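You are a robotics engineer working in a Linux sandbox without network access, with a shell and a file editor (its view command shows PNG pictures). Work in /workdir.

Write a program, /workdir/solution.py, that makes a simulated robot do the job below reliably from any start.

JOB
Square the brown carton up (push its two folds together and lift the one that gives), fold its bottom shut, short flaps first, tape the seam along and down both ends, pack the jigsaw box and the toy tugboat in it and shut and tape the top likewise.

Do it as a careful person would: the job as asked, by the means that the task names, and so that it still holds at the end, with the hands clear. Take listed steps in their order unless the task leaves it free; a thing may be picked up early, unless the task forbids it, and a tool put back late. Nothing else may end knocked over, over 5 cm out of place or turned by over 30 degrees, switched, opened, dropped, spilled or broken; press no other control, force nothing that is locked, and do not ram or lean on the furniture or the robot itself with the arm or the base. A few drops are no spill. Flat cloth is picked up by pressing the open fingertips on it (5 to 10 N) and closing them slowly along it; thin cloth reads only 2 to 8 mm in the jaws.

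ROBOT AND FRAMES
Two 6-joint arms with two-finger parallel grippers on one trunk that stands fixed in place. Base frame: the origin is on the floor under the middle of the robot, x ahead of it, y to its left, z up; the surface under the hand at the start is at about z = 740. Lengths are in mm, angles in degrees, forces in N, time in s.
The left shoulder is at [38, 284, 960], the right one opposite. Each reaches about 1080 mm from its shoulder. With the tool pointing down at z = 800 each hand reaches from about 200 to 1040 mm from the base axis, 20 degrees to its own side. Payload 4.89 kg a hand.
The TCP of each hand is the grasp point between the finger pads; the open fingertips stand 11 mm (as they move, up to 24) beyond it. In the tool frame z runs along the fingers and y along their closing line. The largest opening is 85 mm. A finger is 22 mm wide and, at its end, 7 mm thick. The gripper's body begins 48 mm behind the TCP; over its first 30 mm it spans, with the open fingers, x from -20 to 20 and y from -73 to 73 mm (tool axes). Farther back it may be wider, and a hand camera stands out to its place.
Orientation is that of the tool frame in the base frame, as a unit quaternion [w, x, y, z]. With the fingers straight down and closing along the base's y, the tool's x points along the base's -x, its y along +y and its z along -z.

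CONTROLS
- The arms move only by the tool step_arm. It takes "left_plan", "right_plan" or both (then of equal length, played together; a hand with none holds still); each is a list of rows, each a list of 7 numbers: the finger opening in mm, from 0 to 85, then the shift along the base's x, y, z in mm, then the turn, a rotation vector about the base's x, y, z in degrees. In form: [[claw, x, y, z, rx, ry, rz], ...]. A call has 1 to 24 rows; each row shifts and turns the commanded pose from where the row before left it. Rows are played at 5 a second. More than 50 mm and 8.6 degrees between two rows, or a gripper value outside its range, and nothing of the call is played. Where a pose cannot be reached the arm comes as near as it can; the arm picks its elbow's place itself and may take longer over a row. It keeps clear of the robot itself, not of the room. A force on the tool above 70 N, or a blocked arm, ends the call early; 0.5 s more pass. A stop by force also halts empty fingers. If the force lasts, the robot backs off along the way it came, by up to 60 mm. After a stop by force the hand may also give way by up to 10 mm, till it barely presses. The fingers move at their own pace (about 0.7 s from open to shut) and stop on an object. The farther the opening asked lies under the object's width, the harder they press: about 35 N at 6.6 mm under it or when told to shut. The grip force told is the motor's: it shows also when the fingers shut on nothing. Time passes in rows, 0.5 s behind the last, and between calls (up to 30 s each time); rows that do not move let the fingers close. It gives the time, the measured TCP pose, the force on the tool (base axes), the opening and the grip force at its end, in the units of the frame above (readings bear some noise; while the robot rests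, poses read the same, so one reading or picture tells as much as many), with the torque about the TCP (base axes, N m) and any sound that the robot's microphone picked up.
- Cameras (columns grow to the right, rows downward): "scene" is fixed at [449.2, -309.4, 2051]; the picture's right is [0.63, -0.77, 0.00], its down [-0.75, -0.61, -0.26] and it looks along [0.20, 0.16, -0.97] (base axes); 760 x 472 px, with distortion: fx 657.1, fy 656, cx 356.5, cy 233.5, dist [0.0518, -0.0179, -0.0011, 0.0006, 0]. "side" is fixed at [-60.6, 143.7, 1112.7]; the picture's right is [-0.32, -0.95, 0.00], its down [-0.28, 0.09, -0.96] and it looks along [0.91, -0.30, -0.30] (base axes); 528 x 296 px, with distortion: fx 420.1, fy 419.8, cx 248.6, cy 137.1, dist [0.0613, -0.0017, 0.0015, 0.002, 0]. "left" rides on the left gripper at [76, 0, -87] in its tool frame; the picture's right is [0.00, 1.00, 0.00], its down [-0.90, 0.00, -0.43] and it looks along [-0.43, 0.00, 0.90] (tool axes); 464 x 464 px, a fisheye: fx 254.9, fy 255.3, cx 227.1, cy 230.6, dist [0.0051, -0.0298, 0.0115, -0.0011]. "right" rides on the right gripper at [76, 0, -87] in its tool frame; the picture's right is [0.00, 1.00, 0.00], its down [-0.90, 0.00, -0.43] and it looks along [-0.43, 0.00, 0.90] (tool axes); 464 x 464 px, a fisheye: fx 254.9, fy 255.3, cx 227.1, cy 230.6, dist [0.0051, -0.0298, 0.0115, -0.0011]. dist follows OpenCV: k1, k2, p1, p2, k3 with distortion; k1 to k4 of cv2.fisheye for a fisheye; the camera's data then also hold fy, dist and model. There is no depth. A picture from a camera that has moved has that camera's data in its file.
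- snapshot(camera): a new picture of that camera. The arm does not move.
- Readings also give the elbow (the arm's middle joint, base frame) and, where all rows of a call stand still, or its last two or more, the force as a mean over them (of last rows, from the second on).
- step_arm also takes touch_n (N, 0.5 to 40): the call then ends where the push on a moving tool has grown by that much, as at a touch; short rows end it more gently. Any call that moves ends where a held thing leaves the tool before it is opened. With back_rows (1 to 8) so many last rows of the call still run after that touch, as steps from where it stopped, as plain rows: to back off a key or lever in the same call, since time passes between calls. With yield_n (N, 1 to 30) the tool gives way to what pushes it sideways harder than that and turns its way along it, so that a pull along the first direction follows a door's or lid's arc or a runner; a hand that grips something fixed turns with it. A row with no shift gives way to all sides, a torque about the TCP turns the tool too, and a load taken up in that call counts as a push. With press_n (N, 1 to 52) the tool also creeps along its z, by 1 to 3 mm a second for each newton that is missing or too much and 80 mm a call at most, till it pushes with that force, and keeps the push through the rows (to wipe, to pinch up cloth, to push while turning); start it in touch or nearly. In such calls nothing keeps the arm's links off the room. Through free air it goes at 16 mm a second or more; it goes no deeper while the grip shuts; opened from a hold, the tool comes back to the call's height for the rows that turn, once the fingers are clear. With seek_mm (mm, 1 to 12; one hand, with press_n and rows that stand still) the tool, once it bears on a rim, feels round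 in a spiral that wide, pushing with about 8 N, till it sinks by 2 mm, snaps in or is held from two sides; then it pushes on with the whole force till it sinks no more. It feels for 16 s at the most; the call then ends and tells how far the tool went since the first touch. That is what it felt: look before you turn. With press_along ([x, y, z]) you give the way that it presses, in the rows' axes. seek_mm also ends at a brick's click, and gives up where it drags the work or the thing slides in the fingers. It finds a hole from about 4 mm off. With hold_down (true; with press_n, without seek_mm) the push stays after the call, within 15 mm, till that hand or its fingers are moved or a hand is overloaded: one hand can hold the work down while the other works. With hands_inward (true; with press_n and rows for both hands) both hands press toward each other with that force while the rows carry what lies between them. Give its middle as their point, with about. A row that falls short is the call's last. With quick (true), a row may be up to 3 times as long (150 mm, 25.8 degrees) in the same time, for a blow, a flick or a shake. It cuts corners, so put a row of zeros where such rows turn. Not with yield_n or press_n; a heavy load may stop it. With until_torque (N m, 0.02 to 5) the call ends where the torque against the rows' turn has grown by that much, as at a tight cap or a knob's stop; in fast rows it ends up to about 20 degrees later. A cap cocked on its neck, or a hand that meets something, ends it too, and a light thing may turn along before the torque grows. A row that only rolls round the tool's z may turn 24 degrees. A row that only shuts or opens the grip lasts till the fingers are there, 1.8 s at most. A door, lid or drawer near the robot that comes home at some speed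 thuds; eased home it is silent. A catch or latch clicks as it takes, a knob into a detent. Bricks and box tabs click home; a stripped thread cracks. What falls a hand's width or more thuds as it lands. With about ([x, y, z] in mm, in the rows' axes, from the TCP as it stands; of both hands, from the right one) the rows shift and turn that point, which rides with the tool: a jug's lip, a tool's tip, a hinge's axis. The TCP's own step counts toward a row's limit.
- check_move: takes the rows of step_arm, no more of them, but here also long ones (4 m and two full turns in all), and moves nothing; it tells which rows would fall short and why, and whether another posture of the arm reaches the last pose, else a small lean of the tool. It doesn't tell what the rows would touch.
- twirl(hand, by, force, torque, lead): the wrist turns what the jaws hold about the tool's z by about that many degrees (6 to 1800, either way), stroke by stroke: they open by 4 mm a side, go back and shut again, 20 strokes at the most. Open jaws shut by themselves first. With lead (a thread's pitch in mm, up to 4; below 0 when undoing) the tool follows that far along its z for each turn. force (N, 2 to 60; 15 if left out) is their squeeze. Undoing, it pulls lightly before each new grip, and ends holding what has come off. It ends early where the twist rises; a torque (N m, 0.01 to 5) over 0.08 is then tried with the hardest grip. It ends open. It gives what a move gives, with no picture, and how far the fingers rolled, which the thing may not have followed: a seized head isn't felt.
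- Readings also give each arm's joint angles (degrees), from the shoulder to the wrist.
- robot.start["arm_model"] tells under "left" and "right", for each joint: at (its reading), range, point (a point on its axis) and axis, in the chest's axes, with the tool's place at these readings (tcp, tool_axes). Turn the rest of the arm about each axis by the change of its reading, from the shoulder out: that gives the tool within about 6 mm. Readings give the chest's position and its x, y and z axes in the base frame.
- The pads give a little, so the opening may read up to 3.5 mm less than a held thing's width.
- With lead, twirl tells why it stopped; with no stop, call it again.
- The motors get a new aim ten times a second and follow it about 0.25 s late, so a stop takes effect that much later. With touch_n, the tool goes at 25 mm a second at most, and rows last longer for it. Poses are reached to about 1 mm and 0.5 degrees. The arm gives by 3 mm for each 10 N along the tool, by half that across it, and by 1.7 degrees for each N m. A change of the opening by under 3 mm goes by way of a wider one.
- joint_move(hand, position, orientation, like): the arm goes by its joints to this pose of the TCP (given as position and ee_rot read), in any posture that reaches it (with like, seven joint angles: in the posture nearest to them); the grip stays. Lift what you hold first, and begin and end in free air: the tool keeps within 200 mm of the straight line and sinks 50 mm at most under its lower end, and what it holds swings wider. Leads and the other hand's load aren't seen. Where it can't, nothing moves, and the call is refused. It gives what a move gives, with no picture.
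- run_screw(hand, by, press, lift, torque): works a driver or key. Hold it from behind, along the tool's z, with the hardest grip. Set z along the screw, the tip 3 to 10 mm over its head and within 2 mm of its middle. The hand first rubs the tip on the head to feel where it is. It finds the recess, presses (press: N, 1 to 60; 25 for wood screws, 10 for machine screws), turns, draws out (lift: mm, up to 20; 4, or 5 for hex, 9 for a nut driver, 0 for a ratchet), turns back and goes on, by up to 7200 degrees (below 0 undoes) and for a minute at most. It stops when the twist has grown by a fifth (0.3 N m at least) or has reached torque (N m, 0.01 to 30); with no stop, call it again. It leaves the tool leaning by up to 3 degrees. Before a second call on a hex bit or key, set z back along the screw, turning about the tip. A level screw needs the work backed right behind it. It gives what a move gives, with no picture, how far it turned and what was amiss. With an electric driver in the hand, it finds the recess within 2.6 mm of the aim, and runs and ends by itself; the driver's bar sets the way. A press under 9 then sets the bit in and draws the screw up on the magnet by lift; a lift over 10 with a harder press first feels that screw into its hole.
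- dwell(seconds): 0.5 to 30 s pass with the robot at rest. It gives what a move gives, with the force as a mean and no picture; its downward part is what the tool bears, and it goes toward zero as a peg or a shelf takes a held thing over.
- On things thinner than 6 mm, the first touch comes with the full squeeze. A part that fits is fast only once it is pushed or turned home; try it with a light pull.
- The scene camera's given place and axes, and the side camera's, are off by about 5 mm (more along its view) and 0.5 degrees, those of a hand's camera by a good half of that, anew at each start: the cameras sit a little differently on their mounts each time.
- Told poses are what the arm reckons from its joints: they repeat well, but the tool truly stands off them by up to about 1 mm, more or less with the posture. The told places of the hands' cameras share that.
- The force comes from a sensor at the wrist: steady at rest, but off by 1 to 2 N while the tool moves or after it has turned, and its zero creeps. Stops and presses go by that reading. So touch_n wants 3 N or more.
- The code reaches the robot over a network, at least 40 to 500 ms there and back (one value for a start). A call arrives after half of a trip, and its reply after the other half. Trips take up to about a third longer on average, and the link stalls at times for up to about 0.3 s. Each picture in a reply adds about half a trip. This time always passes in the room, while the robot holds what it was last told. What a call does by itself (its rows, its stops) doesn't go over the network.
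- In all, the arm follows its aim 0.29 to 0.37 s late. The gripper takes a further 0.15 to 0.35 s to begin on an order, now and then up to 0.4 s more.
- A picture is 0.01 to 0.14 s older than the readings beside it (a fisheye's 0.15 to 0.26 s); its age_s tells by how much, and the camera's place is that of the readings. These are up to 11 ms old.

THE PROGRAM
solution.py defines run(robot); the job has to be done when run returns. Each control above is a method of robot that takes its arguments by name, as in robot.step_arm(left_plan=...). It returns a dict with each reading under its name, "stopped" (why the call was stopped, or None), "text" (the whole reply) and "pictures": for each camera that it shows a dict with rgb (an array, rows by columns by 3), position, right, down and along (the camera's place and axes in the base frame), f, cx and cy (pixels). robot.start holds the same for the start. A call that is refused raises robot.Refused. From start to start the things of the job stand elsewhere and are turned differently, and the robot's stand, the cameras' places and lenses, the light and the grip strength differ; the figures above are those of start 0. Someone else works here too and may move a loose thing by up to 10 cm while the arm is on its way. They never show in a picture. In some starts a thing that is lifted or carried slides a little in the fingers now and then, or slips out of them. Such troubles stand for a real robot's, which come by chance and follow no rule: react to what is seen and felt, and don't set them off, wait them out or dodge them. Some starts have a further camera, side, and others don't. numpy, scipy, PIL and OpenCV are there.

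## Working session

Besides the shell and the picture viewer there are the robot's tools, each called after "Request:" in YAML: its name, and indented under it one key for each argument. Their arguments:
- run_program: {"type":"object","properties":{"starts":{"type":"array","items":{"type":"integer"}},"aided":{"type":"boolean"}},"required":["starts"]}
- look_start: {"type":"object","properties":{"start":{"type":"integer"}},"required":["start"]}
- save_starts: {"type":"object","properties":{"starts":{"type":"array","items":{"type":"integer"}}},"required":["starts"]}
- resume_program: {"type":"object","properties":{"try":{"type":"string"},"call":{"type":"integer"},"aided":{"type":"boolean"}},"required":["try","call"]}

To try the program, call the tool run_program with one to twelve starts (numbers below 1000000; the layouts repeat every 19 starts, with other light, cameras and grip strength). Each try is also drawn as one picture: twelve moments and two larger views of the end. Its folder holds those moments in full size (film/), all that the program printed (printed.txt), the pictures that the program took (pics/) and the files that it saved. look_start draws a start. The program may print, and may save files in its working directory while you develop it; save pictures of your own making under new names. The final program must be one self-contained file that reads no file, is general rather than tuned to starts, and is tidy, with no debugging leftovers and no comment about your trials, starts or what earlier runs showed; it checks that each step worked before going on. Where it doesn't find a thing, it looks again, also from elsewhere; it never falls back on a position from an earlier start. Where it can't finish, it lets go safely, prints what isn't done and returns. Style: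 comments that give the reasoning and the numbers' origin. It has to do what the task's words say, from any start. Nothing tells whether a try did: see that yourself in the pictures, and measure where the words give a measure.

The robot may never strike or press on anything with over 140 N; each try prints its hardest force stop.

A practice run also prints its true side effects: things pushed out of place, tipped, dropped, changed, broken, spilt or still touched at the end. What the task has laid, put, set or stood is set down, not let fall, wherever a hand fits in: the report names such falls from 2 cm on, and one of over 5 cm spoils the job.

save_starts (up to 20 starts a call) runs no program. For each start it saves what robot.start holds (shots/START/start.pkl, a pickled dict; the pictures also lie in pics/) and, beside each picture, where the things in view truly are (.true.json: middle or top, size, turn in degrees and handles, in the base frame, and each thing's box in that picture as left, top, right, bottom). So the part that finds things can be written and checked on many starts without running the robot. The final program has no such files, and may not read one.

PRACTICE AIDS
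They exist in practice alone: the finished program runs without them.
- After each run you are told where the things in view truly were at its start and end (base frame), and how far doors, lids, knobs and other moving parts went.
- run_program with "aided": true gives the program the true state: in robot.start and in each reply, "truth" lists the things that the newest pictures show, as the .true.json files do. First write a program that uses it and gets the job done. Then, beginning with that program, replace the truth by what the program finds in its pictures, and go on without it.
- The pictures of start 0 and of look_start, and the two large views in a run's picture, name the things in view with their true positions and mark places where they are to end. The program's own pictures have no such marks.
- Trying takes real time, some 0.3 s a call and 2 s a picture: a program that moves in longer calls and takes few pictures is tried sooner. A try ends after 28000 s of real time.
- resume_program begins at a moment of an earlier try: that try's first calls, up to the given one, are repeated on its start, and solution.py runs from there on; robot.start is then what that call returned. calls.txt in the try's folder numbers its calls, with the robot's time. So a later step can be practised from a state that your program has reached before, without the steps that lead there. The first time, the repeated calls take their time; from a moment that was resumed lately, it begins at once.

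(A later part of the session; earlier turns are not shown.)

```bash
cd /workdir; cat src/p1_geom.py; cat dev/build.py
```

```text
"""Square up a flat carton, shut and tape its bottom, pack two toys, shut and tape its top.

Lengths are in mm, angles in degrees, forces in N, all in the robot's base frame. The sizes of the
carton, the toys, the tape gun and the leaflet are those of the things themselves; where they lie
is always taken from the cameras.
"""
import re
from collections import namedtuple
from itertools import product

import cv2
import numpy as np
from scipy.spatial.transform import Rotation

UP = np.array([0.0, 0.0, 1.0])
TABLE = 740.0
HANDS = ('left', 'right')
OTHER = {'left': 'right', 'right': 'left'}


class Failed(Exception):
    """A step could not be done; the message says which."""


# ---------------------------------------------------------------- geometry

def sind(deg):
    return np.sin(np.radians(deg))


def cosd(deg):
    return np.cos(np.radians(deg))


def wrap(deg, period=360):
    return (deg + period / 2) % period - period / 2


def norm(v):
    return float(np.sqrt(np.dot(v, v)))


def unit(v):
    return np.asarray(v, float) / norm(v)


def cross(a, b):
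    """Same as np.cross for two vectors, but many times faster, which the planner needs."""
    return np.array([a[1] * b[2] - a[2] * b[1], a[2] * b[0] - a[0] * b[2], a[0] * b[1] - a[1] * b[0]])


def heading(deg):
    return np.array([cosd(deg), sind(deg), 0.0])


def rot(axis, deg):
    x, y, z = unit(axis)
    k = np.array([[0, -z, y], [z, 0, -x], [-y, x, 0]])
    return np.eye(3) + sind(deg) * k + (1 - cosd(deg)) * k @ k


def frame(z, x):
    """Axes (as columns) with the given z and an x as near as can be to the given one."""
    z = unit(z)
    x = unit(x - z * (x @ z))
    return np.array([x, cross(z, x), z]).T


class Place(namedtuple('Place', 'x y yaw')):
    """Where a thing is on the table. Its own axes are u (along yaw), v (to the left of u) and up."""

    @property
    def u(self):
        return heading(self.yaw)

    @property
    def v(self):
        return heading(self.yaw + 90)

    def at(self, u=0.0, v=0.0, z=TABLE):
        return np.array([self.x, self.y, z]) + u * self.u + v * self.v

    def points(self, local):
        """Base coordinates of points given as (u, v, height over the table)."""
        return self.at() + np.asarray(local, float) @ rot(UP, self.yaw).T

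    def pose(self, aim):
        """The same for a hand's pose."""
        return aim._replace(p=self.points(aim.p), R=rot(UP, self.yaw) @ aim.R)

    def moved(self, u=0.0, v=0.0, turn=0.0):
        return Place(*self.at(u, v)[:2], self.yaw + turn)

    def toward(self, other, share):
        return Place(*(np.array(self) + share * (np.array(other) - np.array(self))))

    def distance(self, other):
        return norm(self.at() - other.at())


class Aim(namedtuple('Aim', 'p R gap')):
    """A pose of the TCP with a finger opening."""

    def plus(self, shift):
        return self._replace(p=self.p + shift)

    def back(self, mm):
        return self.plus(-mm * self.R[:, 2])

    def opened(self, gap):
        return self._replace(gap=gap)


def cuboid(u, v, z):
    """Corners of a block that spans the three given ranges."""
    return np.array(list(product(u, v, z)), float)


def both(half):
    return -half, half


# ---------------------------------------------------------------- the arms

# Link lengths as robot.start["arm_model"] gives them. The joints are, in order: base, shoulder,
# elbow and the wrist's pitch, yaw and roll. Beyond about 157 the elbow brings the wrist against
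# the upper arm, and the wrist's yaw brings the hand against the forearm; near 0 the wrist locks.
UPPER_ARM, FOREARM, WRIST_TO_TCP = 425.0, 392.0, 242.0
JOINT_MIN = np.array([-170, -95, 2, -66, 10, -175])
JOINT_MAX = np.array([170, 112, 157, 273, 155, 175])
HAND_CAMERA = np.array([76.0, 0.0, -87.0])
FINGER_HALF_WIDTH = 10.5


def tip_reach(gap):
    """How far the fingertips stand beyond the TCP; they move forward as they close."""
    return np.interp(gap, [0, 25, 60, 85], [24, 22, 18.5, 11])


def arm_base(hand):
    side = 1 if hand == 'right' else -1
    return side, np.array([60.0, -420.0 * side, 960.0])


def forward(hand, q):
    """TCP position, tool axes and the arm's joints (shoulder to wrist centre) for joint angles q."""
    side, base = arm_base(hand)
    out, left = heading(side * q[0]), heading(side * q[0] + 90)
    inward = side * left
    pitch = q[1] + q[2] - q[3]
    upper = UPPER_ARM * (out * sind(q[1]) + UP * cosd(q[1]))
    elbow = base + 7 * inward + upper
    wrist1 = elbow + FOREARM * (out * sind(q[1] + q[2]) + UP * cosd(q[1] + q[2]))
    wrist2 = wrist1 + 127 * inward
    link = out * cosd(pitch) - UP * sind(pitch)
    z = inward * cosd(q[4]) - cross(link, left) * sind(q[4])
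    x = -link * cosd(q[5]) + side * cross(link, z) * sind(q[5])
    wrist = wrist2 + 100 * link
    shoulder = base + 138 * inward
    chain = np.array([shoulder, shoulder + upper, elbow, wrist1, wrist2, wrist])
    return wrist + WRIST_TO_TCP * z, np.array([x, cross(z, x), z]).T, chain


def inverse(hand, aim):
    """Joint angles for a pose, in the elbow-up posture that the arms start in; None if too far."""
    side, base = arm_base(hand)
    x, z = aim.R[:, 0], aim.R[:, 2]
    d = aim.p - WRIST_TO_TCP * z - base
    radius = np.hypot(d[0], d[1])
    if radius < 140:
        return None
    swing = np.degrees(np.arctan2(d[1], d[0]) - side * np.arcsin(134 / radius))
    out, left = heading(swing), heading(swing + 90)
    link = unit(cross(z, left) + 1e-9)
    far, high = (d - 100 * link) @ out, (d - 100 * link)[2]
    bend = (far ** 2 + high ** 2 - UPPER_ARM ** 2 - FOREARM ** 2) / (2 * UPPER_ARM * FOREARM)
    if abs(bend) > 1:
        return None
    elbow = np.degrees(np.arccos(bend))
    shoulder = np.degrees(np.arctan2(far, high)
                          - np.arctan2(FOREARM * sind(elbow), UPPER_ARM + FOREARM * bend))
    pitch = np.degrees(np.arctan2(-link[2], link @ out))
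    return np.array([side * swing, shoulder, elbow, wrap(shoulder + elbow - pitch - 104) + 104,
                     np.degrees(np.arccos(np.clip(side * z @ left, -1, 1))),
                     np.degrees(np.arctan2(side * x @ cross(link, z), -x @ link))])


def joint_room(q):
    """How far the joints are from their ends and the arm from full stretch, as a length."""
    span = np.sqrt(UPPER_ARM ** 2 + FOREARM ** 2 + 2 * UPPER_ARM * FOREARM * cosd(q[2]))
    return min(3 * np.minimum(q - JOINT_MIN, JOINT_MAX - q).min(), 1.5 * (UPPER_ARM + FOREARM - span - 3))


# The arm as a row of balls: (place along the chain of joints, radius) ...
ARM_BALLS = np.array([(0, 62), (.2, 56), (.4, 56), (.6, 56), (.8, 56), (1, 60), (2, 60), (2.2, 46),
                      (2.4, 44), (2.6, 44), (2.8, 44), (3, 48), (3.5, 44), (4, 46), (4.5, 44), (5, 46)])
ARM_WEIGHTS = np.maximum(0, 1 - np.abs(ARM_BALLS[:, :1] - np.arange(6)))
# ... and the hand likewise (tool x, y, z, radius): its body, its camera and its knuckles.
HAND_BALLS = np.array([(0, 0, -200, 48), (0, 0, -160, 50), (0, 0, -122, 50), (50, 0, -104, 22),
                       (75, 0, -94, 22), (0, -52, -64, 21), (0, 0, -66, 22), (0, 52, -64, 21)], float)
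UPPER, LOWER, OUTER = slice(0, 5), slice(7, None), slice(13, None)
FIRST_FINGER = len(ARM_BALLS) + len(HAND_BALLS)
NO_LOAD = np.zeros((0, 4))


def balls(hand, q, gap, load=NO_LOAD):
    """The arm as balls (x, y, z, radius), ending with the fingers and with what they carry."""
    p, R, chain = forward(hand, q)
    fingers = [(0, s * (gap / 2 + out), z, r) for s in (-1, 1)
               for out, z, r in ((4, tip_reach(gap) - 8, 9), (8, -8, 12), (17, -32, 14))]
    tool = np.vstack([HAND_BALLS, fingers, load])
    return np.vstack([np.column_stack([ARM_WEIGHTS @ chain, ARM_BALLS[:, 1]]),
                      np.column_stack([p + tool[:, :3] @ R.T, tool[:, 3]])])


def apart(a, b):
    """The least distance between two sets of balls."""
    d = a[:, None, :3] - b[None, :, :3]
    return (np.sqrt((d * d).sum(2)) - a[:, None, 3] - b[None, :, 3]).min()


class Room:
    """What stands on the table, as upright blocks, and the table's edges."""

    def __init__(self):
        self.blocks = {}
        self.edges = []     # (inward normal, offset): normal . point - offset is > 0 on the table

    def put(self, name, place, *blocks):
        """Enter a thing; each block is a set of corners in the thing's own frame."""
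        self.blocks[name] = [(place.points((b.min(0) + b.max(0)) / 2), rot(UP, place.yaw), np.ptp(b, axis=0) / 2)
                             for b in blocks]

    def shift(self, by, but):
        """Move everything that has been entered, but for one thing."""
        for name in set(self.blocks) - {but}:
            self.blocks[name] = [(centre + by, axes, half) for centre, axes, half in self.blocks[name]]

    def remove(self, name):
        self.blocks.pop(name, None)

    def with_thing(self, name, place, *blocks):
        """The room as it would be with one thing somewhere else."""
        room = Room()
        room.blocks, room.edges = dict(self.blocks), self.edges
        room.put(name, place, *blocks)
        return room

    def gap(self, points, radii=0.0, ignore=()):
        """The least distance from these points (or balls) to any thing."""
        least = 1e3
        for name, blocks in self.blocks.items():
            if name not in ignore:
                for centre, axes, half in blocks:
                    d = np.maximum(np.abs((points - centre) @ axes) - half, 0)
                    least = min(least, (np.sqrt((d * d).sum(1)) - radii).min())
        return least

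    def inside(self, points):
        """How far the outermost of these points is inside the table's edges."""
        return min([(points @ normal - offset).min() for normal, offset in self.edges], default=1e3)

    def clearance(self, arm, ignore=(), at_work=False):
        """An arm's distance to the table, the things, its own upper arm and the robot's column.

        At work the fingers and their load are meant to come down to the table.
        """
        lower = arm[LOWER]
        high = arm[LOWER.start:FIRST_FINGER] if at_work else lower
        return min((high[:, 2] - high[:, 3]).min() - TABLE,
                   self.gap(lower[:, :3], lower[:, 3], ignore),
                   apart(arm[OUTER], arm[UPPER]),
                   (np.hypot(lower[:, 0], lower[:, 1]) - lower[:, 3]).min() - 45)

    def margin(self, steps, ignore=('carton',), loads=None, floor=-1e3):
        """The least room, of any kind, along a list of steps ({hand: Aim}); under 0 it can't be done.

        Gives up as soon as the result is known to be under floor.
        """
        least, joints, arms = 1e3, {}, {}
        for step in steps:
            for hand, aim in step.items():
                q = inverse(hand, aim)
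                if q is None or abs(q[5] - joints.get(hand, q)[5]) > 150:     # the roll can't wrap round
                    return -1e3
                joints[hand] = q
                arms[hand] = balls(hand, q, aim.gap, (loads or {}).get(hand, NO_LOAD))
                least = min(least, joint_room(q), self.clearance(arms[hand], ignore, at_work=True))
            if len(arms) == 2:
                # The arms' places are known far better than the things', so less room will do here.
                least = min(least, 3 * (apart(arms['left'], arms['right']) - 2))
            if least < floor:
                break
        return least

    def best(self, options, steps_of, enough=25, floor=-1e3, **kw):
        """(margin, option) for the first option with enough room, else for the one with the most."""
        top = (floor, None)
        for option in options:
            margin = self.margin(steps_of(option), floor=top[0], **kw)
            if margin > top[0]:
                top = (margin, option)
            if margin >= enough:
                break
        return top
#!/usr/bin/env python3
"build.py [devfile] : src/p*.py -> dev/sol.py (importable) and ../solution.py"
import glob,sys
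s=''.join(open(f).read() for f in sorted(glob.glob('/workdir/src/p[0-9]*.py')))
open('/workdir/dev/sol.py','w').write(s)
if len(sys.argv)>1:
    if sys.argv[1]!='final':
        for f in sys.argv[1:]: s+='\n'+open('/workdir/dev/'+f).read()
    compile(s,'solution.py','exec'); open('/workdir/solution.py','w').write(s)
```

```bash
cd /workdir; cat src/p2_vision.py
```

```text
# ---------------------------------------------------------------- seeing

def ramp(value, low, high):
    return np.clip((value - low) / (high - low), 0, 1)


class View:
    """One picture, with its camera and with masks of the colours that matter.

    Colours are told by the logarithms of red over green and of green over blue, less those of the
    grey table. That takes out shadows, exposure and each camera's colour cast. In these terms the
    card is (0.12, 0.26) and the wooden floor (0.28, 0.12); tape, toys and gun are far stronger.
    """

    def __init__(self, picture, arms=()):
        self.eye = np.array(picture['position'], float)
        self.axes = np.array([picture[k] for k in ('right', 'down', 'along')], float)
        self.focal = np.array([picture['f'], picture.get('fy', picture['f'])])
        self.centre = np.array([picture['cx'], picture['cy']])
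        self.fisheye = picture.get('model') == 'fisheye'
        self.dist = np.array(picture.get('dist', [0.0] * 5), float)
        rgb = cv2.GaussianBlur(np.asarray(picture['rgb'], np.float32), (0, 0), 0.7) + 3
        self.light = np.log(rgb.mean(2))
        chroma = np.log(rgb[..., :2] / rgb[..., 1:])
        self.red, self.yellow = np.moveaxis(chroma - self._grey(chroma[rgb.min(2) > 60]), 2, 0)
        # Nothing is known where it is black (fingers, the fisheye's rim) or behind an arm.
        hidden = (rgb.max(2) < 34).astype(np.uint8)
        for ball in (ball for arm in arms for ball in arm):
            away = norm(ball[:3] - self.eye)
            if away > 1.5 * ball[3] and (ball[:3] - self.eye) @ self.axes[2] > 0.3 * away:
                middle = tuple(int(c) for c in np.clip(self.project(ball[:3]), -5000, 5000))
                cv2.circle(hidden, middle, int(self.focal[0] * np.arcsin(ball[3] / away) * 1.25), 1, -1)
        self.known = cv2.dilate(hidden, np.ones((3, 3), np.uint8)) == 0
        self.masks = {}

    def correct(self, error):
        """Move the camera by a shift (mm) and a turn (degrees) along its own axes."""
        self.eye = self.eye + error[:3] @ self.axes
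        self.axes = Rotation.from_rotvec(error[3:], degrees=True).as_matrix().T @ self.axes

    @staticmethod
    def _grey(chroma):
        """The commonest of the nearly neutral colours."""
        pale = chroma[::5][((chroma[::5] > -0.1) & (chroma[::5] < 0.27)).all(1)]
        if len(pale) < 100:
            return np.float32([0.09, 0.09])
        grey = np.median(pale, 0)
        for _ in range(6):
            near = np.linalg.norm(pale - grey, axis=1) < 0.07
            if near.any():
                grey = pale[near].mean(0)
        return grey

    def mask(self, colour):
        """1 where the picture has this colour, 0 where not, NaN where it can't tell."""
        if colour not in self.masks:
            r, y = self.red, self.yellow
            if colour == 'card':        # with tape on it or not; the sum is 0 for both table and floor
                m = ramp(y - 0.45 * r, 0.04, 0.16) * ramp(r, -0.12, -0.04)
            elif colour == 'red':
                m = ramp(r - 0.5 * y, 0.45, 0.75)
            elif colour == 'green':
                m = self._filled(ramp(-r, 0.12, 0.4) * ramp(y, 0.0, 0.15))
            elif colour == 'blue':
                m = self._filled(ramp(-y, 0.12, 0.35) * ramp(-r, 0.05, 0.2))
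            elif colour == 'floor':
                m = ramp(r - 0.46 * y, 0.07, 0.17) * ramp(-r, -0.7, -0.5) * ramp(-y, -0.35, -0.25)
            else:                       # white: paper is about 1.4 times as bright as the table
                tint = np.abs(y) + np.abs(r)
                m = self.light - np.median(self.light[self.known & (tint < 0.06)]) - 1.2 * tint
                m = cv2.morphologyEx(ramp(m, 0.08, 0.45), cv2.MORPH_CLOSE, np.ones((31, 31), np.uint8))  # over its print
            self.masks[colour] = np.where(self.known, m, np.nan).astype(np.float32)
        return self.masks[colour]

    def _filled(self, m):
        """Print, glare and the boat's cabin are holes in a toy's colour: fill each patch's hull."""
        solid = cv2.morphologyEx(((m > 0.5) & self.known).astype(np.uint8), cv2.MORPH_CLOSE, np.ones((5, 5), np.uint8))
        for contour in cv2.findContours(solid, cv2.RETR_EXTERNAL, cv2.CHAIN_APPROX_SIMPLE)[0]:
            cv2.fillConvexPoly(solid, cv2.convexHull(contour), 1)
        return np.maximum(m, cv2.erode(solid, np.ones((3, 3), np.uint8)))

    def project(self, points):
        d = (points - self.eye) @ self.axes.T
        flat, depth, k = d[..., :2], d[..., 2:], self.dist
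        if self.fisheye:
            r = np.linalg.norm(flat, axis=-1, keepdims=True) + 1e-9
            t = np.minimum(np.arctan2(r, depth), 1.45)
            s = t * t
            flat = flat / r * t * (1 + s * (k[0] + s * (k[1] + s * (k[2] + s * k[3]))))
        else:
            flat = np.clip(flat / np.maximum(depth, 1e-3), -1.2, 1.2)
            s = (flat * flat).sum(-1, keepdims=True)
            skew = np.array([k[3], k[2]])
            flat = flat * (1 + s * (k[0] + s * (k[1] + s * k[4])) + 2 * (flat @ skew)[..., None]) + s * skew
        return flat * self.focal + self.centre

    def _at(self, image, points):
        return cv2.remap(image, self.project(points).astype(np.float32), None, cv2.INTER_LINEAR, borderValue=np.nan)

    def sample(self, colour, points):
        """The colour's mask at the places where these points (a 2-D array of them) show."""
        return self._at(self.mask(colour), points)

    def difference(self, first, second):
        """How unlike the picture is at two rows of points, in colour and in brightness."""
        looks = [self._at(np.float32(image), np.array([first, second])) for image in (self.red, self.yellow, self.light / 2)]
        return sum(np.abs(a - b) for a, b in looks)


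# The table top within the arms' reach, as a grid with cells of GRID mm.
GRID = 5.0
GRID_POINTS = np.stack(np.meshgrid(np.arange(150, 1400, GRID), np.arange(-900, 800, GRID), [TABLE],
                                   indexing='ij'), -1)[:, :, 0]

# A thing's looks: convex parts (corners as u, v, height) of one colour, and its period in yaw.
Shape = namedtuple('Shape', 'parts colour period')
Sighting = namedtuple('Sighting', 'place match seen')


def outline(shape, place, eye):
    """Points along the shape's outline as seen from eye, and the way out at each, in its own frame."""
    eye = (eye - place.at()) @ rot(UP, place.yaw)
    spacing = np.ptp(np.vstack(shape.parts), axis=0).max() / 26
    points, normals, cones = [], [], []
    for part in shape.parts:
        sight = part.mean(0) - eye
        d = (part - eye) @ frame(sight, np.array([0.83, 0.55, 0.09]))
        flat = (d[:, :2] / np.maximum(d[:, 2:], 1) * norm(sight)).astype(np.float32)
        ring = cv2.convexHull(flat, returnPoints=False)[:, 0]
        first, second = part[ring], part[np.roll(ring, -1)]
        sides = np.cross(second - first, first - eye)
        sides *= -np.sign(sides @ sight)[:, None] / (np.linalg.norm(sides, axis=1, keepdims=True) + 1e-9)
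        cones.append(sides)
        for a, b, side in zip(first, second, sides):
            count = int(round(norm(cross(b - a, unit(a + b - 2 * eye))) / spacing))
            points += [a + (k + 0.5) / count * (b - a) for k in range(count)]
            normals += [side] * count
    points, normals = np.array(points), np.array(normals)

    def covered(mm):
        return np.any([((points + mm * normals - eye) @ sides.T < 0).all(1) for sides in cones], axis=0)
    # Keep only the points that have the thing on one side and nothing of it on the other.
    keep = covered(-2) & covered(-6) & ~covered(1) & ~covered(6)
    return points[keep], normals[keep]


def contrast(views, shape, place, trials, widths):
    """For each trial (x, y, yaw) near place: how much more of the colour lies just inside the
    outline than just outside, and what share of the outline can be seen at all."""
    score, seen = np.zeros(len(trials)), np.zeros(len(trials))
    c, s = cosd(trials[:, 2:]), sind(trials[:, 2:])
    for view in views:
        points, normals = outline(shape, place, view.eye)
        for width in widths:
            local = np.vstack([points - width * normals, points + width * normals])
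            world = np.stack([trials[:, :1] + c * local[:, 0] - s * local[:, 1],
                              trials[:, 1:2] + s * local[:, 0] + c * local[:, 1],
                              TABLE + local[:, 2] + 0 * c], -1)
            inner, outer = np.split(view.sample(shape.colour, world), 2, axis=1)
            step = np.clip(inner - outer, -1, 1)
            score += np.nan_to_num(step).mean(1)
            seen += np.isfinite(step).mean(1)
    return score / (len(views) * len(widths)), seen / (len(views) * len(widths))


def judge(views, shape, place):
    """How well the outline fits at place, to within the few mm that shapes and cameras are known."""
    score, seen = contrast(views, shape, place, np.array([place]), (3.0, 5.0, 7.0))
    return Sighting(place, score[0] / max(seen[0], 0.4), seen[0])


def refine(views, shape, place, width=12.0):
    """Fit the outline ever more finely, starting about width mm off."""
    arm = np.linalg.norm(np.vstack(shape.parts)[:, :2], axis=1).max() * 0.7
    moves = np.array(list(product((0, -1, 1, -2, 2), repeat=3)), float) * [1, 1, np.degrees(1 / arm)]
    pixel = min(norm(view.eye - place.at()) / view.focal[0] for view in views)
    for size in width * 0.6 ** np.arange(7):
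        trials = np.array(place) + moves * size / 2
        reach = max(size, 2.5 * pixel, 3.0)
        place = Place(*trials[contrast(views, shape, place, trials, (reach / 3, reach * 2 / 3, reach))[0].argmax()])
    return judge(views, shape, place)


def search(views, shape, seeds, yaws, spread):
    """The best sighting within spread mm of any seed (x, y), at any of these yaws."""
    step = min(14.0, np.ptp(np.vstack(shape.parts), axis=0).max() / 10)
    shifts = np.array(list(product(np.arange(-spread, spread + 1, step), repeat=2)))
    found = []
    for seed, yaw in product(seeds, yaws):
        trials = np.column_stack([seed + shifts, np.full(len(shifts), yaw)])
        score = contrast(views, shape, Place(*seed, yaw), trials, (step,))[0]
        found.append((score.max(), Place(*trials[score.argmax()])))
    fits = [refine(views, shape, place, step) for _, place in sorted(found, reverse=True)[:5]]
    return max(fits, key=lambda fit: fit.match * min(fit.seen, 0.8), default=None)


def calibrate(views, shape, place):
    """Find how the hands' cameras sit on their mounts, from {hand: [views]} of one thing.

    A camera's error turns with the hand while the thing stays put, so views with the hand rolled
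    opposite ways tell the two apart. Returns the thing's place and {hand: error for View.correct}.
    """
    # Unknowns: the thing's shift and turn, then each camera's. Their likely sizes keep the fit sane.
    likely = np.array([30, 30, 5] + [3, 3, 3, 0.3, 0.3, 0.3] * len(views))
    total = np.zeros(len(likely))
    for reach in (16, 10, 6, 5):
        rows, offsets = [np.diag(1 / likely)], [-total / likely]
        for k, view in ((k, view) for k, hand in enumerate(views) for view in views[hand]):
            points, normals = outline(shape, place, view.eye)
            points, normals = place.points(points), normals @ rot(UP, place.yaw).T
            across = view.sample(shape.colour, points + np.linspace(-reach, reach, 21)[:, None, None] * normals)
            clean = np.isfinite(across).all(0) & (across[:3].min(0) > 0.7) & (across[-3:].max(0) < 0.3)
            # How the outline moves outward in the picture with each unknown.
            row = np.zeros((len(points), len(likely)))
            row[:, :2] = normals[:, :2]
            row[:, 2] = np.radians(np.cross(points - place.at(), normals)[:, 2])
            row[:, 3 + 6 * k:6 + 6 * k] = -normals @ view.axes.T
            row[:, 6 + 6 * k:9 + 6 * k] = -np.radians(np.cross(points - view.eye, normals) @ view.axes.T)
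            offset = (across.mean(0) - 0.5) * 2.1 * reach
            weight = 0.5 / (1 + (offset[clean] / (reach / 3)) ** 2) ** 0.5
            rows.append(row[clean] * weight[:, None])
            offsets.append(offset[clean] * weight)
        step = np.linalg.lstsq(np.vstack(rows), np.concatenate(offsets), rcond=None)[0]
        total += step
        place = Place(*(place + step[:3]))
        for k, hand in enumerate(views):
            for view in views[hand]:
                view.correct(step[3 + 6 * k:9 + 6 * k])
    return place, dict(zip(views, total[3:].reshape(-1, 6)))


def patches(view, shape, limit=4):
    """Middles (x, y) of those patches of the shape's colour whose size is nearest to the shape's."""
    part = np.vstack(shape.parts) if shape.colour == 'card' else shape.parts[0]
    grid = GRID_POINTS + UP * part[:, 2].max() * 0.8
    solid = (np.nan_to_num(view.sample(shape.colour, grid)) > 0.5).astype(np.uint8)
    _, _, stats, middles = cv2.connectedComponentsWithStats(solid)
    size = np.log(stats[1:, cv2.CC_STAT_AREA] * GRID ** 2 / cv2.contourArea(cv2.convexHull(np.float32(part[:, :2]))))
    return [GRID_POINTS[0, 0, :2] + GRID * middles[1 + i][::-1]
            for i in np.argsort(np.abs(size))[:limit] if -1.6 < size[i] < 1.6]


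def table_edges(views, known_spot):
    """The straight borders between table and floor, as (inward normal, offset), the longest first."""
    # Glare hides the floor in places, but where any view has it there is no table.
    floor = np.fmax.reduce([view.sample('floor', GRID_POINTS) for view in views])
    # Colours blend into the floor's along the rim of anything red: drop such thin lines.
    broad = cv2.morphologyEx(np.nan_to_num(floor), cv2.MORPH_OPEN, np.ones((4, 4), np.uint8))
    slope = np.stack(np.gradient(cv2.GaussianBlur(broad + 0 * floor, (5, 5), 1.0)), -1)
    steep = np.nan_to_num(np.linalg.norm(slope, axis=-1)) > 0.1
    points, slope = GRID_POINTS[steep], slope[steep]
    bare = known_spot - GRID_POINTS[broad > 0.5]
    lines = []
    for angle in range(360):
        inward = heading(angle)
        drop, depth = -slope @ inward[:2], (known_spot - points) @ inward
        facing = (drop > cosd(25) * np.linalg.norm(slope, axis=1)) & (depth > 60)
        # Summed over a strip, the drop of the floor's mask is the length of the border within it.
        lengths = np.bincount((depth[facing] / GRID).astype(int), drop[facing] * GRID, 160)[:160]
        lengths = np.convolve(lengths, np.ones(4), 'same')
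        # Glare on the floor has borders too; the table ends no farther out than where floor first shows.
        ahead = (np.abs(bare @ heading(angle + 90)) < 120) & (bare @ inward > 0)
        area = np.cumsum(np.bincount((bare[ahead] @ inward / GRID).astype(int), minlength=160)[:160]) * GRID ** 2
        lengths[area > 240 * 30] = 0
        lines.append((lengths.max(), angle, known_spot @ inward - lengths.argmax() * GRID))
    longest = max(lines)[1]
    sides = [max(line for line in lines if abs(wrap(line[1] - longest - turn)) <= 2) for turn in (0, 90, -90)]
    return [(heading(angle), offset) for length, angle, offset in sides if length > 100]


# ---------------------------------------------------------------- the things

# The carton, measured between the middles of its 3.5 mm board. It lies flat as two layers; the
# lower one has the front wall at its left. u runs from the left fold to the right one.
HALF_LONG, HALF_WIDE, BOARD = 112.0, 77.0, 3.5
HALF_WALL, FLAP = 56.5, 75.0
HALF_TUBE = HALF_WALL + FLAP
LONG_HINGES, SHORT_HINGES = 220.0, 150.0    # between the walls' hinge lines, inside the board
FLAP_INSET = 4.0            # a flap is this much narrower than its wall, on either side
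SHORT_HINGE_DROP = 4.0      # the short flaps hinge lower, so that the long ones shut over them
LONG_FLAP_HALF = LONG_HINGES / 2 - FLAP_INSET
FLAT_CARTON = Shape([cuboid(both(186), both(HALF_TUBE), (0, 10))], 'card', 180)


def panels(opening, upper=(0, 0), lower=(0, 0)):
    """Walls and flaps of the carton, standing, about its middle.

    upper and lower are the angles of the (long, short) flaps at either end: 0 is open, 90 shut.
    """
    parts = []
    long_wall, short_wall = heading(0) * LONG_HINGES / 2, heading(opening) * SHORT_HINGES / 2
    for kind, (wall, offset) in enumerate(((long_wall, short_wall), (short_wall, long_wall))):
        along, hinge = unit(wall), HALF_WALL - kind * SHORT_HINGE_DROP
        for middle in (offset, -offset):
            out = unit(middle - along * (middle @ along))
            parts.append(middle + cuboid(both(norm(wall)), (0, BOARD), both(hinge)) @ [along, out, UP])
            for end, angle in ((UP, upper[kind]), (-UP, lower[kind])):
                axes = [along, out * cosd(angle) + end * sind(angle), end * cosd(angle) - out * sind(angle)]
                parts.append(middle + end * hinge + cuboid(both(norm(wall) - FLAP_INSET), (0, BOARD), (0, FLAP)) @ axes)
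    return parts


def lying_tube(opening):
    """The opened carton, lying on its front wall."""
    middle = UP * (SHORT_HINGES / 2 * sind(opening) + BOARD)
    return Shape([part[:, [0, 2, 1]] + middle for part in panels(opening)], 'card', 360)


def standing_box(hinge, long=90, short=90, opening=90):
    """The squared carton; its upper long flaps hinge at z = hinge, and the flaps there are at these angles."""
    lower = (90, 90) if hinge - TABLE < HALF_TUBE else (0, 0)
    return Shape([part + UP * (hinge - TABLE - HALF_WALL) for part in panels(opening, (long, short), lower)],
                 'card', 180)


# Each toy as it lies at first, and on its side, as it may lie after a fall. The boat is known by its hull.
HULL = [(u, side * v) for u, v in ((-53, 15), (-25, 20), (8, 22.5), (32, 15), (53, 1)) for side in (-1, 1)]
TOYS = {'jigsaw box': [Shape([cuboid(both(65), both(wide / 2), (0, high))], 'green', 180) for wide, high in ((55, 40), (40, 55))],
        'toy tugboat': [Shape([np.array([(u, v, z) for u, v in HULL for z in (0, 21)])], 'blue', 360),
                        Shape([np.array([(u, v, 22.5 + z) for u, z in HULL for v in both(10.5)])], 'blue', 360)]}

# The gun lies on its side, u toward its nose. Red are the hub of its roll and its handle.
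GUN_MIDDLE = 29.0                               # height of its middle plane
GUN_ROLL_TOP = 54.0
GUN_HUB = np.array([36.5, 7.0, 0.0])            # from here on: about that plane
GUN_ROLLER = np.array([141.5, -50.5, 0.0])
GUN = Shape([np.array([GUN_HUB + 34 * heading(a) + UP * 2 * GUN_MIDDLE for a in range(0, 360, 20)]),
             cuboid((-153, -28), (-28, -6), (GUN_MIDDLE - 14, GUN_MIDDLE + 14))], 'red', 360)
GUN_BLOCKS = (cuboid((-20, 95), (-50, 63), (0, 58)), cuboid((95, 155), (-64, -10), (0, 58)),
              cuboid((-154, -20), (-30, -4), (0, 46)))

# The leaflet is a board that leans back from its foot (its place) over a plate.
LEAFLET = Shape([np.array([(u, v, z) for u in both(210) for v, z in ((0, 0), (135, 265))], float)], 'white', 360)
LEAFLET_BLOCKS = [cuboid(both(210), (32 * k, 195), (0, 89 * (k + 1))) for k in range(3)]
BEHIND_LEAFLET = cuboid(both(1500), (280, 400), (0, 1200))      # kept clear, for the room's wall
```

```bash
cd /workdir/dev; cat l.sh; cat hook.py; ./l.sh 48.43 | grep -n -A30 'jigsaw' | tail -70
```

```text
#!/usr/bin/env python3
"l.sh [run[.start]] [grep regex]"
import sys,re,os; sys.path.insert(0,'/workdir/dev'); from rd import *
a=sys.argv[1:]; x=a.pop(0) if a and re.fullmatch(r'[\d.]+',a[0]) else None
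for d in rundirs(x):
    print('#####',os.path.basename(d))
    if os.path.exists(d+'/log.txt'):
        for l in open(d+'/log.txt'):
            if not a or re.search(a[0],l): print(l.rstrip())
    if os.path.exists(d+'/printed.txt'): print(open(d+'/printed.txt').read()[-600:],end='')
# ======== development hook: logging, checkpoints, watchdog
import os as _os, pickle as _pk, time as _time, threading as _th, traceback as _tb, base64 as _b64
_LOG=open('log.txt','a'); _T0=_time.time()
def log(*a): print(*a,file=_LOG,flush=True)
def _r(v,n=0): return str(np.round(np.asarray(v,float),n).astype(int if n==0 else float).tolist()).replace(' ','')
class _Spy:
    def __init__(s,robot,n): s._r=robot; s.n=n; s.start=robot.start; s.Refused=robot.Refused; s.T={}; s.t=0; s._see(robot.start); s.pics=0
    def _see(s,r):
        s.t=r.get('t',s.t)
        if r.get('truth'): s.T={**s.T,**{o['name']:o for o in r['truth']}}; s.now={o['name']:o for o in r['truth']}
    def __getattr__(s,k):
        def f(**kw):
            s.n+=1; r=getattr(s._r,k)(**kw); s._see(r)
            odd=[l for l in r['text'].split('\n') if l and not l.startswith(('stops so far','left_','right_','chest','t:','truth','left joints allow','right joints allow')) and 'as much as was asked' not in l]
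            if k=='snapshot':
                s.pics+=1; _pk.dump((r['pictures'][kw['camera']],_JOB.arms.reading and {q:v for q,v in _JOB.arms.reading.items() if q not in('pictures','truth')},dict(s.T),_JOB.arms.camera_errors.get(kw['camera'])),open(f'v{s.n:03d}_{kw["camera"]}.pkl','wb'))
            elif odd and odd!=['heard: rip'] and not(kw.get('touch_n') and len(odd)==1 and 'touch' in odd[0] and _os.environ.get('x','1')=='0'): log(f'   !{s.n}',' | '.join(odd).replace('; the commanded pose is now the measured one','')[:150])
            return r
        return f
def _state(T):
    s=''; c=T.get('brown carton')
    if c: s+=f"C{_r(c['centre'])} y{c['yaw']:.0f} t{c['tilt']:.0f} "
    for n in sorted(T):
        if 'now' in T[n] and 'carton' in n and abs(T[n]['now'])>1.5:
            w=n.split()[2:]
            if w[1]=='wall':
                if w[0]=='left': s+=f"W={T[n]['now']:.0f} "
            else: s+=('K' if w[0]=='back' else w[0][0].upper())+w[1][0]+f"={T[n]['now']:.0f} "
    return s
def _true(T,name,shape):
    o=T.get({'carton':'brown carton','gun':'red tape gun'}.get(name,name))
    if not o: return None
    P=Place(*o['centre'][:2],o['yaw'])
    if name!='carton': return P
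    if shape is FLAT_CARTON: return P.moved(75)
    k=T.get('brown carton back wall')
    if o['tilt']<45: return P.moved(75*cosd(180-k['now'])) if k else P
    k=T.get('brown carton back wall'); l=T.get('brown carton left wall')
    if not k: return None
    d=(np.array(k['centre'])-o['centre']); return Place(*(np.array(o['centre'])+d/2)[:2],o['yaw'])
def _wrap(cls,name,after):
    f=getattr(cls,name)
    def g(self,*a,**k):
        r=f(self,*a,**k); after(self,r,*a,**k); return r
    setattr(cls,name,g)
_fit=[None]
_refine0=refine
def refine(*a,**k):
    r=_refine0(*a,**k)
    if _fit[0] is None or r.match>_fit[0].match: _fit[0]=r
    return r
def _after_check(job,ok,name,*a,**k):
    p=job.places[name]; t=_true(_SPY.T,name,job.shapes[name]); f=_fit[0]; _fit[0]=None
    log(f'  check#{_SPY.n} {name} {ok} m{f.match:.2f} s{f.seen:.2f}',_r(p),'' if t is None else 'err'+_r([p.x-t.x,p.y-t.y,wrap(p.yaw-t.yaw,180)],1),_state(_SPY.T) if name=='carton' else '')
_wrap(Job,'check',_after_check)
_wrap(Job,'find',lambda job,r,name,*a: log(f'  find#{_SPY.n}',name,_r(job.places[name])))
_wrap(Job,'plan_standing',lambda job,r,*a: log('  spot',_r(job.spot),'landing',_r(r)))
_wrap(Job,'calibrate_cameras',lambda job,p: log('  calib err',_true(_SPY.T,'carton',FLAT_CARTON) and _r(np.array(job.places['carton'])-_true(_SPY.T,'carton',FLAT_CARTON),1)))
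_wrap(Job,'survey',lambda job,p: log('  edges',[(round(np.degrees(np.arctan2(n[1],n[0]))),round(o)) for n,o in job.room.edges],'leaflet',_r(job.room.blocks['leaflet'][0][0]),'true',_SPY.T.get('leaflet') and _r(_SPY.T['leaflet']['centre']),'shift',_r(job.scene_error)))
_wrap(Job,'gun_in_hand',lambda job,p: log('  gun in hand',_r(np.nan_to_num(p,posinf=999),1)))
_wrap(Job,'drag',lambda job,p,n,g: log('  dragged',n,'goal',_r(g),'now',_r(job.places[n])))
_wrap(Job,'let_go',lambda job,p: log('  let go',_state(_SPY.T)))
_contrast=contrast
def contrast(*a):
    r=_contrast(*a)
    if sys._getframe(1).f_code.co_name=='confirm': log(f'  confirm#{_SPY.n} {r[0][0]/max(r[1][0],.001):.2f}/{r[1][0]:.2f}')
    return r
_sample=View.sample
def _s(self,c,p):
    r=_sample(self,c,p); f=sys._getframe(1).f_code.co_name
    if f=='in_carton': log(f'  toy area {np.nansum(r)*25:.0f}')
    return r
View.sample=_s
_diff=View.difference
def _d(self,a,b):
    r=_diff(self,a,b); log(f'  tape#{_SPY.n} alike {(r<0.14).mean():.2f} med {np.nanmedian(r):.2f} min {np.nanmin(r):.2f}'); return r
View.difference=_d
if LENIENT:
    def _soft(name):
        f=getattr(Job,name)
        def g(self,*a):
            try: return f(self,*a)
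            except Failed as e: log('  SOFT',name,e)
        setattr(Job,name,g)
    _soft('check_tape')
    _gih=Job.gun_in_hand; Job.gun_in_hand=lambda self:np.nan_to_num(_gih(self),posinf=0)*0
    _inc=Job.in_carton; Job.in_carton=lambda self,n,h:_inc(self,n,h) or n not in self.room.blocks
    _cf=Job.confirm
    def _c(self,name,hands):
        try: _cf(self,name,hands)
        except Failed as e:
            t=_true(_SPY.T,name,self.shapes[name]); log('  SOFT confirm',name,t and round(t.distance(self.places[name])))
            if t and t.distance(self.places[name])>15 and name!='carton': raise
    Job.confirm=_c
_mv=Arms.move
def _move(self,*steps,**k):
    if TRACE and len(steps)>5 and sys._getframe(1).f_code.co_name in TRACE:
        for st in steps:
            r=_mv(self,st,**k); log('    ',_state(_SPY.T),*[_r(self.force(h)) for h in HANDS])
            if r: return r
        return False
    return _mv(self,*steps,**k)
import sys
if TRACE: Arms.move=_move
_wrap(Planner,'flaps',lambda s,r,*a,**k: None if k else log('   way',r[1],round(r[0])) if sys._getframe(2).f_code.co_name=='fold' and TRACE else None)
_RL=[]
_wrap(Roller,'go',lambda s,r,*a,**k: _RL.append(f'{a[-1][0]:.0f},{a[-1][1]:.0f}:{r[0]:.1f},{r[1]:.1f}'+('' if not s.error.any() else f'e{s.error[0]:.0f},{s.error[1]:.0f}')))
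def run(robot):
    global _JOB,_SPY
    t=_th.Timer(WATCHDOG,lambda:_os._exit(3)); t.daemon=True; t.start()
    _SPY=spy=_Spy(robot,0); _JOB=job=Job(spy); first=0
    if RESUME:
        d=_pk.loads(_b64.b64decode(RESUME)); first=d['step']; spy.n=d['n']; spy.T={**d['T'],**spy.T}
        job.room.blocks,job.room.edges=d['room']; job.arms.camera_errors=d.get('cams',{})
        for k,v in d['job'].items(): setattr(job,k,_unpack(v))
        job.arms.aims={h:Aim(*v) for h,v in d['aims'].items()}; job.arms.told=dict(job.arms.aims)
        if job.shapes['carton'].parts[0].shape==FLAT_CARTON.parts[0].shape and np.allclose(job.shapes['carton'].parts[0],FLAT_CARTON.parts[0]): job.shapes['carton']=FLAT_CARTON
    def checkpoint(k,name):
        if _RL: log('  roller',' '.join(_RL)); _RL.clear()
        log(f'== {k} {name} call {spy.n} t={spy.t:.0f} real={_time.time()-_T0:.0f}',_state(spy.T))
        _pk.dump(dict(cams=job.arms.camera_errors,step=k,n=spy.n,T=spy.T,room=(job.room.blocks,job.room.edges),aims={h:tuple(v) for h,v in job.arms.aims.items()},
            job={k:_pack(v) for k,v in vars(job).items() if k not in('room','plan','arms','steps')}),open(f'ck{k}.pkl','wb'))
    steps=job.steps()
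    def wrapped(k,name,f):
        def g():
            checkpoint(k,name)
            try: return f()
            except Exception as e:
                if _RL: log('  roller',' '.join(_RL)); _RL.clear()
                fr=[x for x in _tb.extract_tb(e.__traceback__) if x.name not in('g','<lambda>')]
                log(f'  FAIL#{spy.n}',repr(e),' < '.join(f'{x.name}:{x.lineno}' for x in fr[::-1][:5]),_state(spy.T)); raise
        return g
    job.steps=lambda:[(n,wrapped(k,n,f)) for k,(n,f) in enumerate(steps)][first:LAST]
    try:
        if hasattr(job,'work'): job.work()
        else:
            for n,f in job.steps(): f()
    except Exception as e: log('ABORT',repr(e))
    job.arms.view('scene')
    checkpoint(99,'end')
def _pack(v):
    if isinstance(v,tuple) and hasattr(v,'_fields'): return ('@',type(v).__name__,tuple(_pack(x) for x in v))
    if isinstance(v,dict): return {k:_pack(x) for k,x in v.items()}
    return v
def _unpack(v):
    if isinstance(v,tuple) and len(v)==3 and isinstance(v[0],str) and v[0]=='@': return globals()[v[1]](*[_unpack(x) for x in v[2]])
    if isinstance(v,dict): return {k:_unpack(x) for k,x in v.items()}
    return v
48:== 10 pack the jigsaw box call 225 t=730 real=890 C[568,-80,797] y140 t90 Kb=90 Kt=-22 Fb=90 Ft=-21 Lb=92 W=89 Rb=92
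49:  check#230 jigsaw box True m1.00 s1.00 [481,218,4] err[-1.2,-1.0,-0.3]
50-  confirm#233 1.00/0.54
51-   !236 stopped in row 18 (left hand): the held thing left the tool
52-  FAIL#236 Failed('the left hand lost what it held') move:1224 < travel:1303 < approach:1453 < pack:1975 C[568,-80,797] y140 t90 Kb=90 Kt=-22 Fb=90 Ft=-21 Lb=92 W=89 Rb=92
53-  let go C[568,-80,797] y140 t90 Kb=90 Kt=-22 Fb=90 Ft=-21 Lb=92 W=89 Rb=92
54:== 10 pack the jigsaw box call 241 t=774 real=932 C[568,-80,797] y140 t90 Kb=90 Kt=-22 Fb=90 Ft=-21 Lb=92 W=89 Rb=92
55-  check#245 carton True m0.96 s0.97 [617,-20,-40] err[0.3,0.7,0.4] C[568,-80,797] y140 t90 Kb=90 Kt=-22 Fb=90 Ft=-21 Lb=92 W=89 Rb=92
56-  toy area 0
57-  toy area 0
58:  check#257 jigsaw box True m1.00 s1.00 [553,173,-34] err[-0.3,-0.6,-0.6]
59:  check#260 jigsaw box True m1.00 s0.94 [552,173,-33] err[-0.7,-0.7,-0.2]
60-  confirm#263 1.00/0.88
61:  check#268 jigsaw box True m1.00 s1.00 [520,194,-34] err[-0.4,-1.5,-0.6]
62:  dragged jigsaw box goal [519,196,-34] now [520,194,-34]
63:  check#271 jigsaw box True m1.00 s1.00 [519,194,-33] err[-0.8,-0.7,-0.5]
64-  confirm#274 1.00/0.51
65-  FAIL#276 Failed('found no free way for the arms') travel:1305 < approach:1453 < pack:1975 C[568,-80,797] y140 t90 Kb=90 Kt=-22 Fb=90 Ft=-21 Lb=92 W=89 Rb=92
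66-  let go C[568,-80,797] y140 t90 Kb=90 Kt=-22 Fb=90 Ft=-21 Lb=92 W=89 Rb=92
67:== 10 pack the jigsaw box call 287 t=897 real=1048 C[568,-80,797] y140 t90 Kb=90 Kt=-22 Fb=90 Ft=-21 Lb=92 W=89 Rb=92
68-  check#291 carton True m0.96 s0.97 [617,-20,-40] err[0.3,0.7,0.4] C[568,-80,797] y140 t90 Kb=90 Kt=-22 Fb=90 Ft=-21 Lb=92 W=89 Rb=92
69-  toy area 0
70-  toy area 0
71:  check#303 jigsaw box True m1.00 s1.00 [520,194,-33] err[-0.2,-0.1,-0.3]
72:  check#305 jigsaw box True m1.00 s1.00 [520,194,-33] err[-0.5,-0.1,-0.3]
73-  confirm#308 1.00/0.52
74-  FAIL#310 Failed('found no free way for the arms') travel:1305 < approach:1453 < pack:1975 C[568,-80,797] y140 t90 Kb=90 Kt=-22 Fb=90 Ft=-21 Lb=92 W=89 Rb=92
75-  let go C[568,-80,797] y140 t90 Kb=90 Kt=-22 Fb=90 Ft=-21 Lb=92 W=89 Rb=92
76:== 10 pack the jigsaw box call 321 t=989 real=1156 C[568,-80,797] y140 t90 Kb=90 Kt=-22 Fb=90 Ft=-21 Lb=92 W=89 Rb=92
77-  check#325 carton True m0.95 s0.97 [617,-20,-39] err[0.1,0.7,0.6] C[568,-80,797] y140 t90 Kb=90 Kt=-22 Fb=90 Ft=-21 Lb=92 W=89 Rb=92
78-  toy area 0
79-  toy area 0
80:  check#337 jigsaw box True m1.00 s1.00 [520,193,-33] err[-0.6,-0.3,-0.3]
81:  check#345 jigsaw box True m0.91 s0.99 [520,193,-34] err[-0.6,-0.0,-0.6]
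82-  confirm#348 1.00/0.48
83-  check#355 carton True m0.89 s0.62 [616,-20,-39] err[-0.2,0.6,0.6] C[568,-80,797] y140 t90 Kb=90 Kt=-22 Fb=90 Ft=-21 Lb=92 W=89 Rb=92
84-  toy area 7736
85-== 11 pack the toy tugboat call 362 t=1118 real=1321 C[568,-80,797] y140 t90 Kb=90 Kt=-22 Fb=90 Ft=-21 Lb=90 W=89 Rb=91
86-  check#368 toy tugboat True m0.99 s1.00 [331,170,209] err[-2.2,-1.0,0.3]
87-  confirm#371 1.00/0.81
88-  check#377 carton True m0.95 s0.68 [616,-21,-39] err[-0.6,-0.1,0.7] C[568,-80,797] y140 t90 Kb=90 Kt=-22 Fb=90 Ft=-21 Lb=90 W=89 Rb=91
89-  toy area 3543
90-== 12 fold the short top flaps call 384 t=1182 real=1406 C[562,-78,797] y140 t90 Kb=90 Kt=-22 Fb=90 Ft=-21 Lb=90 W=89 Rb=90
91-  check#389 carton True m0.96 s0.42 [615,-20,-39] err[4.0,-1.4,0.6] C[562,-78,797] y140 t90 Kb=90 Kt=-22 Fb=90 Ft=-21 Lb=90 W=89 Rb=90
92-== 13 fold the long top flaps call 394 t=1240 real=1483 C[565,-80,797] y140 t90 Kb=90 Kt=-22 Fb=90 Ft=-21 Lb=90 Lt=94 W=89 Rb=90 Rt=94
93-  check#399 carton True m0.93 s0.63 [615,-21,-40] err[1.0,0.4,0.4] C[565,-80,797] y140 t90 Kb=90 Kt=-22 Fb=90 Ft=-21 Lb=90 Lt=94 W=89 Rb=90 Rt=94
94-== 14 tape the top call 404 t=1287 real=1547 C[567,-79,797] y140 t90 Kb=90 Kt=53 Fb=90 Ft=53 Lb=90 Lt=94 W=89 Rb=90 Rt=93
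95-  check#409 carton True m0.95 s0.99 [615,-21,-40] err[-0.7,-1.0,0.3] C[567,-79,797] y140 t90 Kb=90 Kt=53 Fb=90 Ft=53 Lb=90 Lt=94 W=89 Rb=90 Rt=93
96-  check#417 gun True m0.71 s0.93 [917,-265,52] err[-2.4,-2.1,-0.2]
97-  confirm#420 0.79/0.51
98-  gun in hand [0.8,2.0,0.0]
99-   !432 heard: rip, rip
100-   !437 stopped in row 4 (left hand): the held thing left the tool
101-   !446 heard: rip, rip
102-   !449 heard: rip, rip
103-   !456 stopped in row 4 (left hand): the held thing left the tool
104-   !457 heard: snap
105-  check#466 gun True m0.76 s1.00 [921,-257,53] err[-2.4,-0.9,-0.0]
106-  tape#472 alike 0.00 med 0.56 min 0.15
107-  tape#472 alike 0.00 med 0.57 min 0.26
108-  tape#472 alike 0.00 med 0.72 min 0.64
109-  tape#472 alike 0.00 med 0.79 min 0.72
110-  tape#479 alike 0.00 med 0.82 min 0.57
111-  tape#479 alike 0.00 med 0.82 min 0.59
--
118:Trouble while trying to pack the jigsaw box: the left hand lost what it held.
119:The jigsaw box has slipped from the fingers.
120:Trouble while trying to pack the jigsaw box: found no free way for the arms.
121:Trouble while trying to pack the jigsaw box: found no free way for the arms.
122-The carton is packed and taped.
```

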